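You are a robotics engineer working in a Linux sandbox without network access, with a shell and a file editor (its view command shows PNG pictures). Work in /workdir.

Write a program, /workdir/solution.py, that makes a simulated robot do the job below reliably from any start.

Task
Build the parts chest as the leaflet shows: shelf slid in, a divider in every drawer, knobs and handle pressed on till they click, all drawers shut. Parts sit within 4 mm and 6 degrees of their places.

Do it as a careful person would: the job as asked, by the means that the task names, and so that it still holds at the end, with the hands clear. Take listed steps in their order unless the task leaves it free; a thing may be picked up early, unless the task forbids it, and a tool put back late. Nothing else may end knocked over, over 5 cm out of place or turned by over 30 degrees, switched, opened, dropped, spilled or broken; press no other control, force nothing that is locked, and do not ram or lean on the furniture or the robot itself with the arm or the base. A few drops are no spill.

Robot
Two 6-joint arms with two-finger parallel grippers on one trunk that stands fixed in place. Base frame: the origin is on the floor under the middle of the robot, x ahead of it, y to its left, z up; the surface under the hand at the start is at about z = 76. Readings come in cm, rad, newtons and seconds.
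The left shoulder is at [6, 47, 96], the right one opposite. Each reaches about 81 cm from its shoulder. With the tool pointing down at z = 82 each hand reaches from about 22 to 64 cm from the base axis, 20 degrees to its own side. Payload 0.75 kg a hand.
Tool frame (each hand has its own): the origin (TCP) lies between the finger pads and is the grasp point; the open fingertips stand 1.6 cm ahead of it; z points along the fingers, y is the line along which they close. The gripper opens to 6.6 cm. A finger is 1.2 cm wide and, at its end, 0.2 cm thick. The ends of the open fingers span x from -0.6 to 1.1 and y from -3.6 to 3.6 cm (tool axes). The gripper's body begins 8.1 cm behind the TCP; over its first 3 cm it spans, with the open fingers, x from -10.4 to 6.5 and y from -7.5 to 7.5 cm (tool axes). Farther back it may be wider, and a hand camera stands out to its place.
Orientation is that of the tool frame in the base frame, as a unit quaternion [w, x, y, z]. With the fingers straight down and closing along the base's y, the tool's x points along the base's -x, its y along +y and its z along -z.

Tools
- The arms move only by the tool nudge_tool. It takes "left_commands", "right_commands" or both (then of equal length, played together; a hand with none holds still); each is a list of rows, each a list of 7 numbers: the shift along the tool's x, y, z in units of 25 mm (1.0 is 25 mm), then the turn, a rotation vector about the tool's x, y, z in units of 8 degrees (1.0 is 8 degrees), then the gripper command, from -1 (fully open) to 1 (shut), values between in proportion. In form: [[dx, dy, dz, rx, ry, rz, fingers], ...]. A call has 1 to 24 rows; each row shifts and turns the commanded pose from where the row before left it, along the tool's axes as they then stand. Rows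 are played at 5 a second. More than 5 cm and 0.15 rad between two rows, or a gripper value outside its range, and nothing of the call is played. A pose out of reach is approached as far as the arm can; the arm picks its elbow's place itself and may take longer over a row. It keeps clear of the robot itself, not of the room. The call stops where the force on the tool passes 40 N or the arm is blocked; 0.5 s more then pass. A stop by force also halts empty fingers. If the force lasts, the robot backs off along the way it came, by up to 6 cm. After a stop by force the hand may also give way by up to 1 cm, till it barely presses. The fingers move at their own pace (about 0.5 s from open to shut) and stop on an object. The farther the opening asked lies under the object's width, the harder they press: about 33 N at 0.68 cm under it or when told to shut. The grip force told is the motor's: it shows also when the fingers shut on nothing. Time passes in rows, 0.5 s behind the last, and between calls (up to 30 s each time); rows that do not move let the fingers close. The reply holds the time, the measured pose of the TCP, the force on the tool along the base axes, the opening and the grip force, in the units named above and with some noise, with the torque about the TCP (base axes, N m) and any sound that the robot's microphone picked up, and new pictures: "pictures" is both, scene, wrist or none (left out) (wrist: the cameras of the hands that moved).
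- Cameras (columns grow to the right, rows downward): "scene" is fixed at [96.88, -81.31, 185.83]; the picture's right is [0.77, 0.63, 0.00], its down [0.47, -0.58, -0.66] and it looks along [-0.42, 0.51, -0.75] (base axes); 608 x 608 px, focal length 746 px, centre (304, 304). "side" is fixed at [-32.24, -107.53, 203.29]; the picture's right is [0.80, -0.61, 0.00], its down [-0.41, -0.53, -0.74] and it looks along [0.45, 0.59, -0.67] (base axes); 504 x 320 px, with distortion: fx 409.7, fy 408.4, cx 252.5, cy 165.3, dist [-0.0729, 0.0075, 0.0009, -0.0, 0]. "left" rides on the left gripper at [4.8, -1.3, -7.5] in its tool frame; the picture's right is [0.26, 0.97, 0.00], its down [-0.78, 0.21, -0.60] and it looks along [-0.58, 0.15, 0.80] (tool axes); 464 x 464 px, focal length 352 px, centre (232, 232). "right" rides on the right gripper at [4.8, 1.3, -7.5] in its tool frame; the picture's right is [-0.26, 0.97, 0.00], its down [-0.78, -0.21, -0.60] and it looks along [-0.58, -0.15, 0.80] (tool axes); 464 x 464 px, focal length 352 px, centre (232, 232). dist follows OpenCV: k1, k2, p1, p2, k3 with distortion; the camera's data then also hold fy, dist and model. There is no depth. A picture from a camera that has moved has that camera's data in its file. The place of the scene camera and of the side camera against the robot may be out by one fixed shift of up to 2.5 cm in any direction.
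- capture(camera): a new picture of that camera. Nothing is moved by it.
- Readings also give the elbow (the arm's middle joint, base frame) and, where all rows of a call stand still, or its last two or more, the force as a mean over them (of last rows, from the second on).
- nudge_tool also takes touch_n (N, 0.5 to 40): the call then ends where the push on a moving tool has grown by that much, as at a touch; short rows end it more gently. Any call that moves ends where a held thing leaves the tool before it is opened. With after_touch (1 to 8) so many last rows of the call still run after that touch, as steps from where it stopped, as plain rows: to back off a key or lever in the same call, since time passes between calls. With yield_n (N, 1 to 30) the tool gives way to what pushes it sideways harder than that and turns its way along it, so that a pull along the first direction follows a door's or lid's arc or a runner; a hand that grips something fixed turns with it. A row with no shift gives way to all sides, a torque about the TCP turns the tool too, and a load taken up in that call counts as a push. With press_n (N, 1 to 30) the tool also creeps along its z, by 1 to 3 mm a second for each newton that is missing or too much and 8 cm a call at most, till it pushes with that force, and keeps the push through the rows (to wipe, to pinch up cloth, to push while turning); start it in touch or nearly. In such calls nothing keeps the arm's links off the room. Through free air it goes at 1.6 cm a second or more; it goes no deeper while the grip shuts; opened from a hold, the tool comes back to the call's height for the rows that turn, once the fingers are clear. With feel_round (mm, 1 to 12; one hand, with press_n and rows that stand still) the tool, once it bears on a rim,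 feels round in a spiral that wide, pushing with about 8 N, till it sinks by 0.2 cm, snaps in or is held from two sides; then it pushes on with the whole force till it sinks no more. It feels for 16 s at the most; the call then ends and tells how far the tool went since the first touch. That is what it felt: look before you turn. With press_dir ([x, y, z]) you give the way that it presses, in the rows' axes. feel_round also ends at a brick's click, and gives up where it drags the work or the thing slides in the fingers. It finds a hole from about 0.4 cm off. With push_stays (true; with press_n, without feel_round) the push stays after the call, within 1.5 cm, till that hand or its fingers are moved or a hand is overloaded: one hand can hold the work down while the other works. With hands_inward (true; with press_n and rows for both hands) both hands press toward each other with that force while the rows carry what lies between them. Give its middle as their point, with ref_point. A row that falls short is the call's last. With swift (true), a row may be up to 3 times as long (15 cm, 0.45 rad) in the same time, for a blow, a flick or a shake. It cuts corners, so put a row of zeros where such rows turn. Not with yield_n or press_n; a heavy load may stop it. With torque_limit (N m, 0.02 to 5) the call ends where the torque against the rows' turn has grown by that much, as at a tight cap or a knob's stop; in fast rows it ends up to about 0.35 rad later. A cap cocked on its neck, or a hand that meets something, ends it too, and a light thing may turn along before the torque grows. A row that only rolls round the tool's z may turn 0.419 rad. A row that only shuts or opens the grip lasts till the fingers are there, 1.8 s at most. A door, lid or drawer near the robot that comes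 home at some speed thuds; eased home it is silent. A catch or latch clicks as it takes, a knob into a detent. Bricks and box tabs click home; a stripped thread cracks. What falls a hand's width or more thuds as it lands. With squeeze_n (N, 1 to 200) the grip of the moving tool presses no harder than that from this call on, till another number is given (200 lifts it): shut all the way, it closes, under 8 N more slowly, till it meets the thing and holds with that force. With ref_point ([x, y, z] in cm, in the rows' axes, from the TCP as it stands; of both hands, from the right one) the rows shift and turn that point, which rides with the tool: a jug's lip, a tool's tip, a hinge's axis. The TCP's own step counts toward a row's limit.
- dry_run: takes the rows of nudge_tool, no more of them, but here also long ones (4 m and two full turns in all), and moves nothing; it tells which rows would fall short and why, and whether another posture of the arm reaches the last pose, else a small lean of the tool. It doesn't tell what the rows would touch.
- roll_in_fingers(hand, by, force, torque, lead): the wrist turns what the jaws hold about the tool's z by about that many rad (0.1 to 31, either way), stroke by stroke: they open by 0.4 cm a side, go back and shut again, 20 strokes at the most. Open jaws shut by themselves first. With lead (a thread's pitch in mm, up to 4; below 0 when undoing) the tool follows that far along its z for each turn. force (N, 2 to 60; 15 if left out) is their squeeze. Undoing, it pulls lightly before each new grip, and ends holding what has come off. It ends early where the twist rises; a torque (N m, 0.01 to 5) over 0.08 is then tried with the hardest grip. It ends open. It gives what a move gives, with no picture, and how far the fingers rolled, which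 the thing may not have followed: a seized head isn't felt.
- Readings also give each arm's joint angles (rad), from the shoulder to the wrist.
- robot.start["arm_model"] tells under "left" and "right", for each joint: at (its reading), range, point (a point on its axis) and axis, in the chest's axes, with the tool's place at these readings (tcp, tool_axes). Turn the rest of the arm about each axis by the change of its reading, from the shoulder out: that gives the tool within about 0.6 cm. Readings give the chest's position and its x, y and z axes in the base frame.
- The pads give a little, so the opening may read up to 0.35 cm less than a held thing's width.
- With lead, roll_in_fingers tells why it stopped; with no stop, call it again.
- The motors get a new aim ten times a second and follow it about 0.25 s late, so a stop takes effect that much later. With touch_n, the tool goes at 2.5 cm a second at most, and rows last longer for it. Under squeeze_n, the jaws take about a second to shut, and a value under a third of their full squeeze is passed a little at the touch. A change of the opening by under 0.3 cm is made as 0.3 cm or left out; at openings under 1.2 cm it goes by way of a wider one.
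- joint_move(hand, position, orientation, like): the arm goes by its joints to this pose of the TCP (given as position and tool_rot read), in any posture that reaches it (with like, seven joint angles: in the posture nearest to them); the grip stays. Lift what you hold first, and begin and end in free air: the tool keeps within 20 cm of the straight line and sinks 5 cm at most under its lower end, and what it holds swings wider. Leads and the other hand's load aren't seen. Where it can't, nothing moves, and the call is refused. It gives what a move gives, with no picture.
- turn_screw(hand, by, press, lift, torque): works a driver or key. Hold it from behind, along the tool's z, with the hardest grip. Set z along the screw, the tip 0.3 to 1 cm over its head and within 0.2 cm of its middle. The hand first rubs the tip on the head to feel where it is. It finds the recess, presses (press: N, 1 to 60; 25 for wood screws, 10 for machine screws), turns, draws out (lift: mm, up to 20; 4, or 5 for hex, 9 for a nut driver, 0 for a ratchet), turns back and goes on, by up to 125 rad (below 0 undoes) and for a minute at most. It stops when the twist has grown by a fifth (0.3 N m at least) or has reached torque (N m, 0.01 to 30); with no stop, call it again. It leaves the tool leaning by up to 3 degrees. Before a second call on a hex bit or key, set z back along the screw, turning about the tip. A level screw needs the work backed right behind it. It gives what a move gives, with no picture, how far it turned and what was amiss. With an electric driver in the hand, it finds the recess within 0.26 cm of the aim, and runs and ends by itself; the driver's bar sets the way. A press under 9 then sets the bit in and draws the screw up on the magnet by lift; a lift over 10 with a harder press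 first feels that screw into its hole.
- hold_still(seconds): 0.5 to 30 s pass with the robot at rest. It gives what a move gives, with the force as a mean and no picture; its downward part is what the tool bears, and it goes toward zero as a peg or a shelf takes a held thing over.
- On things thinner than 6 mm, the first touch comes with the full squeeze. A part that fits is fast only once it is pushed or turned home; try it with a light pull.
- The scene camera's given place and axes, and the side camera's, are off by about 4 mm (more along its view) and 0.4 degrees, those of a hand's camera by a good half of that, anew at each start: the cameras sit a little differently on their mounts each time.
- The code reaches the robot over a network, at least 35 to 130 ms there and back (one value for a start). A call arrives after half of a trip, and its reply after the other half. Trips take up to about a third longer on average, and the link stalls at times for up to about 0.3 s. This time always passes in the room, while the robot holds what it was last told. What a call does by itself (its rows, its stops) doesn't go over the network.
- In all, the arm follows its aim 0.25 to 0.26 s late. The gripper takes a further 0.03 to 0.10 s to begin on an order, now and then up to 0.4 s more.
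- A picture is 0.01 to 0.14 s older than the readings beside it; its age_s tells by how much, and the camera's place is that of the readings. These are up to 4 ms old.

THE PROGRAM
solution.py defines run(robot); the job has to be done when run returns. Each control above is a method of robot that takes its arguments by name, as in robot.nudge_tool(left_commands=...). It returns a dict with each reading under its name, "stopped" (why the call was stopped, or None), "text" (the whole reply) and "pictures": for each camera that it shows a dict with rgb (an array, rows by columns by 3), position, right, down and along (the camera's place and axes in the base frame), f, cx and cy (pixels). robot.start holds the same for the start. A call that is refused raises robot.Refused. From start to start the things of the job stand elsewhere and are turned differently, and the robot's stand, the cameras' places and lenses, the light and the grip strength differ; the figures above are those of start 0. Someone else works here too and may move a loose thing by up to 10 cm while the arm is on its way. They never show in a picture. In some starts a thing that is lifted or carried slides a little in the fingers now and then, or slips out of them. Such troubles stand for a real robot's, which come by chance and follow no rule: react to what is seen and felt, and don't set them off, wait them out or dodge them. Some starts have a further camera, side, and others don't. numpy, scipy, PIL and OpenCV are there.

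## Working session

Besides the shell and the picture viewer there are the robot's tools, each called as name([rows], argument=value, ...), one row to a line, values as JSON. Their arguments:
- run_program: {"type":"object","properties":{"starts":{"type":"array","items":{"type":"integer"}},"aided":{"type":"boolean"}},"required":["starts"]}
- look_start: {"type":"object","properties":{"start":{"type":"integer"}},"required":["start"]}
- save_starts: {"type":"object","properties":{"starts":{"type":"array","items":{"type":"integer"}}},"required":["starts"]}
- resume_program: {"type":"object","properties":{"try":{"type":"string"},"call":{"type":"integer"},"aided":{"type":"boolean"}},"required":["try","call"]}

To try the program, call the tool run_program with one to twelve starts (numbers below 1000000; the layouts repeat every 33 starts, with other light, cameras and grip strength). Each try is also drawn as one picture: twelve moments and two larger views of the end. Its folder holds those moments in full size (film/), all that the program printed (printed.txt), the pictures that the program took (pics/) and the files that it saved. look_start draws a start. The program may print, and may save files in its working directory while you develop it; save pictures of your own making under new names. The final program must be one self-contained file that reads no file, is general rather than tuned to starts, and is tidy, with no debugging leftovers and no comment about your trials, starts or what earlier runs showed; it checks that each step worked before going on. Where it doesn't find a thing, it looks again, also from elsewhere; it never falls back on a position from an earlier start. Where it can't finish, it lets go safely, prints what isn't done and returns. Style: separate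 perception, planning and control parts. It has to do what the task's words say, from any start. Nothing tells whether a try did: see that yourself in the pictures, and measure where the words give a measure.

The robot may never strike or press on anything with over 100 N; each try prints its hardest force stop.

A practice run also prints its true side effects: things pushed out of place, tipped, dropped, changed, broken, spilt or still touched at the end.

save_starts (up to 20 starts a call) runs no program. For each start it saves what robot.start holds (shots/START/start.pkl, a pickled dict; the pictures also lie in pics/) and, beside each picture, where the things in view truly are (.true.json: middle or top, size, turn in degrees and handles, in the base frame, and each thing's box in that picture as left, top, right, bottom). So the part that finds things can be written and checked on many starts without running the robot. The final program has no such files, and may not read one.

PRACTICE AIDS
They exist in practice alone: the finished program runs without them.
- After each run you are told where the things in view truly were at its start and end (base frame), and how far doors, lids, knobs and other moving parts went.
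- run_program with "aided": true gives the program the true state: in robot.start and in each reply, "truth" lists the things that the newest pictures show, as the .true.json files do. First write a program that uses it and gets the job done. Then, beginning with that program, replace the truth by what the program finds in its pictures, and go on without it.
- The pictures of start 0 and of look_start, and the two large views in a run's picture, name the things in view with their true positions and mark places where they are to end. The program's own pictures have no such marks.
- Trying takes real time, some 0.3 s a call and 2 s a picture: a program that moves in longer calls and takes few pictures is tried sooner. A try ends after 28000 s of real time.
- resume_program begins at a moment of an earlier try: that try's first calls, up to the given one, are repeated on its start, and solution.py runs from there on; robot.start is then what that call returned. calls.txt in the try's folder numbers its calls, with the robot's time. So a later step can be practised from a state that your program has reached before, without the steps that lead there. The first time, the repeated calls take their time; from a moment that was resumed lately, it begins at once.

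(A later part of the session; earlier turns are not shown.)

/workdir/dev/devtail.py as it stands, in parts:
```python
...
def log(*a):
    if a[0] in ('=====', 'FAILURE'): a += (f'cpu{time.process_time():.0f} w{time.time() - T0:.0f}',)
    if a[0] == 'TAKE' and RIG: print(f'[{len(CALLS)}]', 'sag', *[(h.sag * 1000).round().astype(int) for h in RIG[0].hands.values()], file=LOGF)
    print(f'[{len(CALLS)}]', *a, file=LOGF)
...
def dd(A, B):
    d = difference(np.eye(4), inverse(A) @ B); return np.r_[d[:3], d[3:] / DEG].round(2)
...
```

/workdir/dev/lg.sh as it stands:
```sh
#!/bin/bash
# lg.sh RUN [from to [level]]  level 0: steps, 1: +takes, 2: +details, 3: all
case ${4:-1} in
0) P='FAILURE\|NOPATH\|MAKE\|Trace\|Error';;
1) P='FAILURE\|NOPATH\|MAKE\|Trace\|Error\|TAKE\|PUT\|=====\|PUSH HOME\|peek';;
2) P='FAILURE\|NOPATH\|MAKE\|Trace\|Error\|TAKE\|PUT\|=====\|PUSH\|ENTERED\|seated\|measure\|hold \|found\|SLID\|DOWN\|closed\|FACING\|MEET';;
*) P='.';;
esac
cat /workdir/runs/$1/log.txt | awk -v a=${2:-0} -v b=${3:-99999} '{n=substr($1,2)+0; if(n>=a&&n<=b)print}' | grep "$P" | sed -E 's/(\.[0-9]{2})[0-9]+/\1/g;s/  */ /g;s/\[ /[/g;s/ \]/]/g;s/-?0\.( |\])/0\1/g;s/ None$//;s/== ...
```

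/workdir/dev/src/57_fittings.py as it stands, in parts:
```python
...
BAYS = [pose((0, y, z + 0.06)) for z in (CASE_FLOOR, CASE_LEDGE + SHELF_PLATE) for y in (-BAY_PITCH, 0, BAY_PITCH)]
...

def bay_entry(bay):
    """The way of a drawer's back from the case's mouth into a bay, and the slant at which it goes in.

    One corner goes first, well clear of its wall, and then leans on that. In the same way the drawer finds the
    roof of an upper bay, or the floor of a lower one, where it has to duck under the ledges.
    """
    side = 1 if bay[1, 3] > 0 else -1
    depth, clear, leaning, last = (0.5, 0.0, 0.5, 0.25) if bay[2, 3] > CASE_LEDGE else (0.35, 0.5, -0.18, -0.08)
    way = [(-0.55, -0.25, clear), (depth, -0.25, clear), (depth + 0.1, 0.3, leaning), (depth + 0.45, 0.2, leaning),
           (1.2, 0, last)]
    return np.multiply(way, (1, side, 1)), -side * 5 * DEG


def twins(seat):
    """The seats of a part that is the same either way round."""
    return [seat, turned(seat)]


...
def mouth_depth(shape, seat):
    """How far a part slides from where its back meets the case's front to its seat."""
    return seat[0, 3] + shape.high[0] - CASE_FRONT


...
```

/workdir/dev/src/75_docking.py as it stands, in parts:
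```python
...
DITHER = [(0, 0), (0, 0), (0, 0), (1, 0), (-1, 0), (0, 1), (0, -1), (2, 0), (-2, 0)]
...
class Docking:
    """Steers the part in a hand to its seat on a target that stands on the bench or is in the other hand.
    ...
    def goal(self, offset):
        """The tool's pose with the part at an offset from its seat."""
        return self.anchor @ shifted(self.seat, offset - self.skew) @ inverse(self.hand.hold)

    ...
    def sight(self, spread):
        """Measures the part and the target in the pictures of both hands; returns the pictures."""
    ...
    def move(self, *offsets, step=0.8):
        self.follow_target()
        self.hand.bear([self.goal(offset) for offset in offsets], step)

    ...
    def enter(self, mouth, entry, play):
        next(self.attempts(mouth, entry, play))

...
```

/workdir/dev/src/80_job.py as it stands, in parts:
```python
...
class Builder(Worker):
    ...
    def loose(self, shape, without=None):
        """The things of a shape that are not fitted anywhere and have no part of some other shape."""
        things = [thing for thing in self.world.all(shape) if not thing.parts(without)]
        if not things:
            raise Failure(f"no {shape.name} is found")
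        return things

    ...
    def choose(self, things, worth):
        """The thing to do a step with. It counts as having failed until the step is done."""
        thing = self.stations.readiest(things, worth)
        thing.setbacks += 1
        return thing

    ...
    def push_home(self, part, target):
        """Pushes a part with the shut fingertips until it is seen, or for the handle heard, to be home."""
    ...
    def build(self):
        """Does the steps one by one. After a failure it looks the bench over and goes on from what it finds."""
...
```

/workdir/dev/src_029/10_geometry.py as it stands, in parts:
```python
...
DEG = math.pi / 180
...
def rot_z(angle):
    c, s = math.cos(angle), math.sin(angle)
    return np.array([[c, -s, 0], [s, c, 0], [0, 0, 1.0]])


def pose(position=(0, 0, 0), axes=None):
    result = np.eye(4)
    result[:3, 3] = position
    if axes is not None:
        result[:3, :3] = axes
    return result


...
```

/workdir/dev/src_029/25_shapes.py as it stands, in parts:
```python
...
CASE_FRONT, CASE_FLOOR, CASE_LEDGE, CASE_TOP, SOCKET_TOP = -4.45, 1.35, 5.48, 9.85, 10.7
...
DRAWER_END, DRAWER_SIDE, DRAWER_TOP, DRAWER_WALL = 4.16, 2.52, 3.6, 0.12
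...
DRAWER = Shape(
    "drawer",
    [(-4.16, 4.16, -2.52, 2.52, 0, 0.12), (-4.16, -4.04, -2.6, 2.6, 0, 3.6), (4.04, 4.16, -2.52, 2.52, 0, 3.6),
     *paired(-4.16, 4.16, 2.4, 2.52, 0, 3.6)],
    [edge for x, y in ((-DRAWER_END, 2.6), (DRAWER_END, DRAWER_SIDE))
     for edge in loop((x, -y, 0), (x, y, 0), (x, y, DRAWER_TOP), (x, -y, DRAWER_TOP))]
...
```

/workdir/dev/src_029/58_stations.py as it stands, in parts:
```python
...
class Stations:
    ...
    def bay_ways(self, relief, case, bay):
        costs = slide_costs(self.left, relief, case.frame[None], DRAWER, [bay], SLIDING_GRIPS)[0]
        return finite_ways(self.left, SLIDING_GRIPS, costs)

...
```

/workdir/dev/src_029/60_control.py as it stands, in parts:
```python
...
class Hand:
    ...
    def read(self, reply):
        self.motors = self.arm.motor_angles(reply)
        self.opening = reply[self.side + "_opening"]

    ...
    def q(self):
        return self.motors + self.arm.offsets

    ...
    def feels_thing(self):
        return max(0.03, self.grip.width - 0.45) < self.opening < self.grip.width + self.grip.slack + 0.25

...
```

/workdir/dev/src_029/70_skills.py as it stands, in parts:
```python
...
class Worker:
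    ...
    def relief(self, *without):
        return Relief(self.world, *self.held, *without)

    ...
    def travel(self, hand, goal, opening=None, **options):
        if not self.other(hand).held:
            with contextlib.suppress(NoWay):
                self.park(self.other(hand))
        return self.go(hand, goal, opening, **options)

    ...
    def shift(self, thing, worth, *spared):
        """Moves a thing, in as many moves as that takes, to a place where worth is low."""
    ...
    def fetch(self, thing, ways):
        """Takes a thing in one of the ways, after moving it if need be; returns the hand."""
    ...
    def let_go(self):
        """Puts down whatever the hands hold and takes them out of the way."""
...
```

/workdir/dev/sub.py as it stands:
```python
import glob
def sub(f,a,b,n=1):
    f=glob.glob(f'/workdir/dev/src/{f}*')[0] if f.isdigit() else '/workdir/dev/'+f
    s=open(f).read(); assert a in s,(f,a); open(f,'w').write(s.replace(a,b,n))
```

```bash
cd /workdir/runs; for s in 233 235 240 241 243; do echo == $s; grep -E "SIGHT drawer|ENTERED|RESULT" 030_start$s/log.txt | grep -B3 "RESULT" | grep -v "^--" | python3 -c "
import sys,re
num=lambda s:[float(x) for x in re.findall(r'-?\d+\.?\d*(?:e-?\d+)?',s)]
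S=[]
for l in sys.stdin:
    if 'SIGHT' in l: S.append(num(l.split('lead')[1]))
    if 'ENTERED' in l: E=num(l.split('ENTERED')[1])
    if 'RESULT' in l:
        p=S[-2] if len(S)>1 else S[-1]; q=S[-1]
        print(l.split('RESULT')[1].split('[')[0], 'pre ERR',p[6:9],'rot',p[3:6],'| post ERR',q[6:9],'d',E[0],E[2:],'case',[num(l.split('[')[2])[i] for i in (0,1,5)]); S=[]
"; done
```

```text
== 233
 0 1 +  pre ERR [-0.27, -0.18, -0.03] rot [0.01, -0.36, -0.1] | post ERR [-0.29, -0.21, -0.03] d 1.11 [-0.08, 0.08] case [-0.03, -0.06, -0.2]
 0 0 +  pre ERR [-0.32, -0.18, 0.0] rot [-0.11, -0.28, -0.15] | post ERR [-0.29, -0.15, -0.03] d 0.94 [-0.06, 0.09] case [0.03, 0.01, 0.09]
 1 0 -  pre ERR [-0.23, -0.2, 0.01] rot [-0.1, 0.05, 0.6] | post ERR [-0.12, -0.14, -0.04] d 0.32 [0.13, 0.07] case [0.44, -0.01, -2.01]
 1 1 +  pre ERR [-0.19, -0.19, -0.0] rot [0.01, 0.03, 0.21] | post ERR [-0.23, -0.15, -0.06] d 1.09 [-0.02, 0.06] case [-0.01, -0.0, -0.02]
 2 1 -  pre ERR [-0.41, -0.13, 0.01] rot [0.01, 0.19, 0.23] | post ERR [-0.32, -0.16, -0.02] d 0.26 [-0.28, 0.1] case [0.19, 0.08, -0.92]
 2 0 -  pre ERR [-0.35, -0.15, 0.07] rot [-0.01, 0.07, -0.01] | post ERR [-0.27, -0.1, 0.01] d 0.2 [-0.29, 0.1] case [0.39, -0.11, -1.31]
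 3 0 -  pre ERR [-0.42, -0.14, 0.15] rot [0.08, -0.14, -0.24] | post ERR [-0.12, 0.01, 0.02] d 0.36 [0.14, 0.06] case [0.18, -0.01, 2.66]
 3 1 +  pre ERR [-0.18, 0.08, 0.05] rot [-0.18, -0.09, 0.07] | post ERR [-0.13, -0.02, 0.03] d 1.19 [0.02, -0.03] case [0.11, 0.02, 0.82]
 4 1 +  pre ERR [-0.18, -0.02, 0.02] rot [0.1, 0.52, 0.5] | post ERR [-0.07, -0.04, -0.01] d 1.22 [-0.04, -0.04] case [-0.07, -0.07, -0.38]
 4 0 +  pre ERR [-0.1, -0.07, 0.02] rot [0.18, -0.06, -0.07] | post ERR [-0.04, 0.05, -0.04] d 1.0 [0.17, -0.1] case [0.26, -0.05, -0.24]
 5 0 +  pre ERR [-0.15, -0.01, 0.11] rot [0.08, 0.2, -0.03] | post ERR [-0.08, -0.07, 0.09] d 0.98 [-0.25, 0.12] case [0.01, 0.16, -1.16]
 5 1 +  pre ERR [-0.19, -0.11, 0.07] rot [0.26, -0.16, -0.04] | post ERR [-0.15, -0.04, 0.12] d 1.13 [-0.26, -0.04] case [-0.05, 0.24, -1.2]
== 235
 0 1 +  pre ERR [-0.42, 0.24, -0.05] rot [-0.21, 0.27, -1.04] | post ERR [0.2, -0.63, 0.04] d 0.84 [-0.05, 0.17] case [0.04, -0.17, 3.29]
 0 0 -  pre ERR [0.31, -0.82, -0.01] rot [0.12, -0.1, 0.17] | post ERR [-0.42, 0.11, -0.02] d 0.57 [-0.02, 0.11] case [0.54, -0.51, -0.61]
 1 0 +  pre ERR [-0.2, -0.11, -0.02] rot [0.11, 0.03, 0.12] | post ERR [-0.17, -0.14, -0.0] d 1.0 [-0.12, 0.2] case [0.03, -0.07, -0.49]
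 1 1 +  pre ERR [-0.2, -0.22, -0.08] rot [-0.34, -0.24, -0.26] | post ERR [-0.14, -0.08, -0.06] d 1.32 [-0.08, 0.15] case [-0.11, -0.02, 0.66]
 2 1 -  pre ERR [-0.12, 0.02, -0.12] rot [-0.14, -0.03, -0.05] | post ERR [-0.21, -0.09, -0.1] d 0.6 [-0.15, 0.06] case [0.17, 0.04, -1.27]
 2 0 -  pre ERR [-0.27, -0.03, -0.06] rot [0.35, 0.17, -0.04] | post ERR [-0.13, 0.02, -0.1] d 0.08 [-0.47, 0.01] case [0.64, -0.04, -2.07]
 3 0 +  pre ERR [-0.1, -0.1, 0.09] rot [0.04, -0.05, 0.26] | post ERR [-0.23, -0.02, 0.06] d 0.87 [0.11, 0.13] case [0.12, -0.05, 0.77]
 3 1 +  pre ERR [-0.23, -0.12, 0.03] rot [0.16, -0.02, -0.21] | post ERR [-0.23, -0.04, 0.04] d 0.85 [0.06, -0.13] case [0.08, -0.12, 1.01]
 4 1 +  pre ERR [-0.17, 0.2, 0.13] rot [-0.3, 0.16, 0.41] | post ERR [-0.22, -0.06, 0.07] d 0.84 [0.18, -0.03] case [0.22, -0.1, -0.05]
 4 0 -  pre ERR [-0.25, -0.05, 0.1] rot [-0.11, 0.05, 0.01] | post ERR [-0.22, -0.01, 0.04] d 0.14 [-0.14, -0.05] case [0.63, -0.12, 3.27]
 5 0 +  pre ERR [-0.11, -0.01, 0.05] rot [0.13, -1.24, 0.63] | post ERR [-0.16, 0.08, 0.07] d 0.84 [-0.07, 0.13] case [0.18, -0.01, -1.27]
 5 1 +  pre ERR [-0.15, 0.12, 0.02] rot [0.27, -1.34, -0.08] | post ERR [-0.06, -0.04, 0.02] d 0.79 [-0.09, -0.21] case [0.15, 0.01, -1.09]
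== 240
 0 1 +  pre ERR [-0.21, -0.04, -0.09] rot [0.15, -0.0, 0.44] | post ERR [-0.0, -0.01, -0.13] d 0.96 [0.12, 0.09] case [-0.09, -0.38, -0.43]
 0 0 -  pre ERR [0.0, 0.01, -0.07] rot [0.17, 0.07, 1.0] | post ERR [-0.15, 0.09, -0.05] d 0.16 [0.21, 0.26] case [0.31, -0.13, 3.07]
 1 0 +  pre ERR [-0.11, 0.06, -0.06] rot [0.29, -0.22, 0.55] | post ERR [-0.03, -0.18, -0.01] d 1.02 [-0.1, 0.07] case [0.08, -0.03, 0.43]
 1 1 +  pre ERR [-0.1, -0.16, -0.05] rot [-0.23, 0.03, 0.34] | post ERR [-0.15, -0.08, -0.04] d 1.28 [-0.04, 0.07] case [0.08, -0.07, 0.85]
 2 1 +  pre ERR [-0.14, -0.0, -0.05] rot [0.01, 0.09, 0.34] | post ERR [-0.17, -0.03, -0.03] d 0.72 [-0.04, 0.08] case [0.16, 0.06, -1.55]
 2 0 -  pre ERR [-0.11, -0.01, -0.06] rot [0.11, 0.04, -0.21] | post ERR [-0.22, -0.04, -0.01] d 0.16 [-0.34, 0.11] case [0.27, -0.07, -1.3]
 3 0 +  pre ERR [-0.25, -0.07, 0.06] rot [0.05, -0.35, 0.02] | post ERR [0.04, -0.02, -0.08] d 0.8 [-0.12, 0.2] case [0.18, -0.14, 1.31]
 3 1 +  pre ERR [-0.21, 0.06, 0.14] rot [-0.15, -0.38, -0.43] | post ERR [-0.09, -0.0, 0.05] d 1.2 [0.04, 0.06] case [-0.28, -0.5, -0.99]
 4 1 +  pre ERR [-0.07, 0.08, 0.08] rot [-0.23, 0.18, -0.25] | post ERR [-0.12, 0.04, 0.06] d 1.24 [-0.11, 0.05] case [0.01, -0.08, 0.33]
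 4 0 +  pre ERR [-0.1, 0.15, 0.05] rot [-0.17, 0.15, 0.16] | post ERR [-0.16, 0.01, 0.05] d 1.2 [-0.15, 0.15] case [0.14, -0.06, 0.16]
 5 0 +  pre ERR [-0.19, 0.04, 0.1] rot [-0.14, 0.02, 0.27] | post ERR [-0.22, 0.03, 0.06] d 0.77 [-0.01, -0.03] case [0.19, 0.01, -1.04]
 5 1 +  pre ERR [-0.26, -0.02, 0.05] rot [0.05, 0.24, 0.22] | post ERR [-0.17, -0.03, 0.04] d 0.78 [-0.1, -0.19] case [0.15, 0.07, -0.69]
== 241
 0 1 -  pre ERR [-0.26, -0.13, 0.05] rot [0.01, 0.16, 0.84] | post ERR [0.18, -0.15, -0.06] d 0.58 [0.16, 0.05] case [0.5, -0.08, -0.51]
 0 0 +  pre ERR [-0.13, -0.11, 0.04] rot [0.18, -0.07, -0.18] | post ERR [-0.14, -0.04, -0.01] d 1.07 [0.06, 0.08] case [0.3, -0.03, 0.19]
 1 0 +  pre ERR [-0.16, 0.03, 0.03] rot [0.2, -0.45, -1.05] | post ERR [-0.16, -0.12, -0.02] d 0.97 [0.01, 0.09] case [0.24, 0.03, -0.95]
 1 1 +  pre ERR [-0.29, -0.02, -0.0] rot [-0.24, 0.06, 0.16] | post ERR [-0.18, 0.05, -0.02] d 1.08 [0.21, 0.09] case [0.15, 0.02, -0.34]
 2 1 +  pre ERR [-0.2, 0.05, 0.07] rot [0.06, -0.27, 0.16] | post ERR [-0.14, 0.01, -0.04] d 0.73 [-0.11, 0.05] case [0.22, 0.03, -2.15]
 2 0 +  pre ERR [-0.1, -0.01, 0.0] rot [-0.14, -0.37, 0.21] | post ERR [-0.03, 0.07, -0.07] d 0.79 [0.04, 0.02] case [0.31, -0.0, -2.2]
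 3 0 +  pre ERR [-0.33, 0.03, 0.14] rot [0.02, -0.1, 0.13] | post ERR [-0.13, -0.16, 0.04] d 0.68 [0.03, -0.02] case [0.24, 0.01, 2.28]
 3 1 +  pre ERR [-0.35, -0.08, 0.09] rot [-0.04, -0.81, 0.29] | post ERR [-0.1, 0.03, 0.12] d 1.25 [0.05, -0.03] case [-0.1, -0.02, 0.14]
 4 1 +  pre ERR [0.02, 0.01, -0.01] rot [0.01, 0.11, 0.19] | post ERR [-0.02, 0.0, -0.01] d 0.79 [0.13, -0.1] case [0.23, -0.06, 0.51]
 4 0 +  pre ERR [-0.14, -0.12, 0.08] rot [-0.22, -0.78, 0.25] | post ERR [-0.08, -0.01, 0.05] d 0.77 [-0.05, -0.14] case [0.32, -0.06, 0.67]
 5 0 +  pre ERR [-0.12, 0.07, 0.06] rot [0.3, 0.31, -0.14] | post ERR [-0.02, 0.03, 0.04] d 0.99 [-0.05, 0.26] case [0.1, 0.07, -1.02]
 5 1 +  pre ERR [-0.09, 0.07, 0.07] rot [0.28, 0.26, -0.17] | post ERR [-0.12, -0.0, 0.07] d 1.13 [-0.02, 0.01] case [-0.03, 0.05, -0.56]
== 243
 0 1 -  pre ERR [-0.04, -0.12, 0.03] rot [-0.03, 0.03, 0.8] | post ERR [-0.18, -0.21, 0.02] d -0.14 [-0.26, 0.03] case [0.3, -0.31, 2.13]
 0 0 +  pre ERR [-0.2, -0.08, -0.01] rot [0.06, -0.06, -0.24] | post ERR [0.26, -0.16, -0.12] d 1.06 [-0.05, 0.01] case [-0.1, -0.31, 0.56]
 1 0 +  pre ERR [-0.17, -0.24, 0.04] rot [-0.05, -0.05, -0.36] | post ERR [0.06, -0.17, -0.07] d 1.19 [-0.16, 0.06] case [-0.19, -0.26, 0.47]
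 1 1 +  pre ERR [-0.12, -0.2, 0.05] rot [-0.12, -0.01, -0.03] | post ERR [0.06, -0.16, -0.06] d 1.17 [-0.0, 0.05] case [-0.22, -0.17, 0.33]
 2 1 -  pre ERR [-0.33, -0.1, 0.02] rot [0.04, -0.24, -0.51] | post ERR [-0.37, -0.16, 0.06] d 0.26 [-0.32, 0.12] case [0.28, -0.07, -0.46]
 2 0 -  pre ERR [-0.39, -0.21, -0.01] rot [0.11, 0.0, -0.25] | post ERR [-0.39, -0.2, -0.01] d 0.11 [-0.43, 0.11] case [0.55, -0.05, -1.12]
 3 0 +  pre ERR [-0.15, -0.07, 0.07] rot [0.12, 0.08, 0.28] | post ERR [-0.27, 0.12, 0.05] d 0.82 [0.03, -0.11] case [0.04, -0.18, 2.41]Traceback (most recent call last):
  File "<string>", line 9, in <module>
    p=S[-2] if len(S)>1 else S[-1]; q=S[-1]
                             ~^^^^
IndexError: list index out of range
```

```bash
cd /workdir/dev; W=150 ./lg.sh 030_start247 0 160 2 | tail -50
```

```text
20 found drawer [46.66 32.19 76. -0.1 0]
20 found shelf [72.1 -20.7 77.24 83.53 7.83]
20 found rest [64.65 -26.65 76. 0 0]
20 found knob [39.33 -9.29 76.8 -167.46 0]
20 found knob [56. -40.58 76.8 152.22 0]
20 found knob [45.98 1.41 76.8 123.06 0]
20 found knob [38.35 -14.6 76.8 84.01 0]
20 found knob [46.5 -17.06 76.8 -128.41 0]
20 found knob [39.11 -32.18 76.8 -25.5 0]
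20 found handle [44.47 10.89 76.62 -161.05 93.5]
22 TAKE case left [0 4. 10.19] 315.0 35 0.0 [56.06 1.54 76. -13.68 0]
23 measure case [55.97 1.54 75.91 -14.17 0.07] [-0.09 -0.02 -0.09 -0.05 0.05 -0.49] 0.94 43
28 measure case [55.97 1.53 75.9 -13.9 0.08] [0 -0.01 -0.1 -0.07 0.02 0.27] 0.92 39
34 closed 1.36
38 PUT case [56.25 0 76. 15. 0]
47 measure case [55.86 -0.3 75.9 8.84 0.13] [-0.59 0.06 -0.1 -0.13 0.01 -6.26] 0.92 50
47 TAKE shelf right [-2.7 2.79 1.] 0 25 -31 [72.1 -20.7 77.24 83.53 7.83]
49 measure shelf [72.18 -20.62 77.16 83.29 7.61] [0.08 -0.07 -0.06 -0.24 0.36 -0.3] 0.96 59
52 measure shelf [72.22 -20.62 77.2 83.43 7.84] [0.01 -0.04 0.04 0.23 -0.12 0.16] 0.88 58
60 closed 0.32
64 hold shelf [0.17 0.03 0.17 0.96 -3.7 0.36] 0.92 31 1
84 ENTERED 0.61 of 0.9 [0.06 -0.02]
86 SLID [-3.94 0.16 0.09] -2.60
113 found short strip [38.65 2.82 76. -11.74 0] [-1.74 -0.17 0 0 0 -16.63]
113 found knob [41.48 0.66 76.8 90.5 0] [1.82 4.18 0 0 0 -32.57]
115 MAKE WAY drawer
115 TAKE drawer left [-2.6 0 1.4] 0 25 0.0 [57.97 34.28 76. -11.22 0]
116 measure drawer [57.93 34.33 76.06 -11.1 0.1] [-0.06 0.04 0.06 0.07 0.07 0.12] 0.98 73
119 measure drawer [57.92 34.3 76.06 -11.08 0.06] [0 -0.03 0.06 -0.02 0.06 0.01] 0.97 73
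121 closed 5.08
123 hold drawer [0.15 -0.01 -0.05 -0.01 0.17 -0.06] 0.92 73 1
123 PUT drawer [66.25 36. 76. 0 0]
127 hold drawer [-0.03 0.03 0.02 0.28 -0.01 0.2] 0.92 73 1
131 measure drawer [66.3 35.99 76.04 -0.01 0.09] [0 -0.03 0.04 0.02 0.09 0.02] 0.96 71
131 TAKE case left [0 4. 10.19] 315.0 35 0.0 [55.93 -0.27 75.93 9.38 0.22]
132 measure case [55.86 -0.3 75.91 8.71 0.15] [-0.08 -0.02 -0.02 0.01 0.07 -0.68] 0.93 40
136 measure case [55.86 -0.28 75.89 8.76 0.14] [0 0.02 -0.05 0.03 0.07 0.05] 1.0 36
138 closed 1.36
142 PUT case [48.25 56. 76. -45. 0]
150 measure case [48.25 56.12 75.94 -46.34 0.16] [-0.14 -0.13 -0.06 -0.01 0.15 -1.38] 0.89 45
150 PUSH HOME shelf left 0 36 0.0 0.0
153 measure case [48.37 56.1 76. -45.94 0.02] [0.1 0.07 0 0 0.02 0.41] 0.95 106
153 seated shelf [-5.93 -0.04 -0.07 0 0 0.01] 0.39 61 [39.83 -41.44 -5.48]
153 PUSH HOME shelf left 0 36 0.0 0.0
154 measure case [48.32 56.1 76.01 -46.22 0.14] [-0.03 -0.03 0.01 -0.12 0.06 -0.28] 0.94 104
154 seated shelf [-5.97 -0.06 -0.08 0 0 0.26] 0.4 54 [39.83 -41.44 -5.48]
154 PUSH HOME shelf left 0 45 0.0 0.96
155 measure case [48.32 56.11 76.01 -46.05 0.08] [-0.01 0 0.01 0.08 0 0.16] 0.88 97
155 seated shelf [-2.03 -0.28 -0.1 0 0 -0.43] 0.49 55 [39.83 -41.44 -5.48]
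155 Traceback (most recent call last):
```

```bash
cd /workdir/dev; cat > ed.py <<'EOF'
from sub import sub
import re
s=open('src/57_fittings.py').read()
a=s.index('def bay_entry'); b=s.index('def twins')
s=s[:a]+'''def bay_entry(bay):
    """The way of a drawer's back from the case's mouth into a bay, and the slant at which it goes in.

    One corner goes first, well clear of its wall, and then leans on that. Below the shelf it is the corner away from
    the ledge, under which the drawer has to duck.
    """
    upper = bay[2, 3] > CASE_LEDGE
    side = 1 if bay[1, 3] * (1 if upper else -1) > 0 else -1
    depth, height = (0.3, 0.28) if upper else (0.15, -0.08)
    way = [(-0.75, -0.25, 0.28), (depth, -0.25, 0.28), (depth, 0.3, height), (depth + 0.55, 0.15, height),
           (1.25, 0, height)]
    return np.multiply(way, (1, side, 1)), -side * 10 * DEG


'''+s[b:]
open('src/57_fittings.py','w').write(s)
EOF
python3 ed.py
cat > e20.py <<'EOF'
def variant(bay, v):
    way, slant = bay_entry(bay); upper = bay[2, 3] > CASE_LEDGE
    if v == 1:
        way[0, 0] = -0.6
        way[1:4, 0] += 0.05
        way[:2, 1] *= 0.7
        slant *= 0.7
    return way, slant
class B(Builder):
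    todo = [(k, v) for k in (0, 2, 1, 3, 5, 4, 0, 2) for v in ((0, 1) if k % 2 else (1, 0))]
    res = ['', '']
    def undone(self):
        steps = [s for s in super().undone() if 'shelf' in s[0] or 'upright' in s[0]]
        return steps + [('entries', self.entries)] * bool(self.todo)
    def entries(b):
        case = b.case
        if len(b.todo) == 16: b.shift(case, b.stations.case_for_drawers)
        for part in case.fitted:
            if not part.home: return b.push_home(part, case)
        ways = b.stations.bay_ways(b.relief(case), case, BAYS[0])
        drawer = b.choose(b.loose(DRAWER), functools.partial(readiness, ways))
        hand = b.fetch(drawer, ways)
        DITHER[1:] = []
        while b.todo:
            k, v = b.todo.pop(0); bay = BAYS[k]
            entry, slant = variant(bay, v)
            mouth, back = mouth_depth(DRAWER, bay), X * DRAWER_END
            d = Docking(b, hand, case, bay @ pose(back, rot_z(slant)) @ pose(-back), X, back)
            before = case.frame.copy()
            try:
                b.travel(hand, d.goal(entry[0][2] * Z - X * (mouth + 1.6)))
                d.sight(0.25); before = case.frame.copy()
                log('TRY', k, v)
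                d.enter(mouth, entry, 0.5); ok = '+'
                moved = dd(before, case.frame)
                d.move(np.array(entry[-1]) * (0, 1, 1) - X * (mouth + 1.6), step=0.6)
            except Failure as f:
                ok = '-' if 'does not go' in str(f) else '?'; moved = dd(before, case.frame); log('FAILURE', f)
                if not hand.feels_thing() or 'slid' in str(f): b.res[v] += '?'; raise
            log('RESULT', k, v, ok, moved); b.res[v] += ok
def experiment(rig):
    b = B(rig); b.build(); print(b.res); b.let_go()
EOF
python3 build.py devtail.py e20.py
cat > t_en.py <<'EOF'
import sys,re,glob,numpy as np
num=lambda s:[float(x) for x in re.findall(r'-?\d+\.?\d*(?:e-?\d+)?',s)]
R=[]
for d in sorted(glob.glob(f'/workdir/runs/{sys.argv[1]}_start*')):
    S=[];E=None
    for l in open(d+'/log.txt'):
        if 'TRY' in l: S=[];E=None
        if 'SIGHT drawer' in l: S.append(num(l.split('lead')[1]))
        if 'ENTERED' in l: E=num(l.split('ENTERED')[1])
        if 'RESULT' in l and E:
            k,v,ok=l.split('RESULT')[1].split()[:3]; c=num(l.split('[')[2]); p=S[-2]
            R.append((int(k),int(v),ok=='+',E[0],c[0],c[1],c[5]))
            if ok!='+': print(d[-3:],k,v,ok,'pre ERR',p[6:9],'post',S[-1][6:9],'d',E[0],E[2:],'case',c[0],c[1],c[5])
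R=np.array(R,float)
for v in (0,1):
    for k in range(6):
        r=R[(R[:,0]==k)&(R[:,1]==v)]; g=r[r[:,2]>0]
        print('v',v,'bay',k,len(g),'/',len(r),'depth %.2f±%.2f'%(g[:,3].mean(),g[:,3].std()),'case',g[:,4:].mean(0).round(2))
EOF
```

```text
(no output)
```

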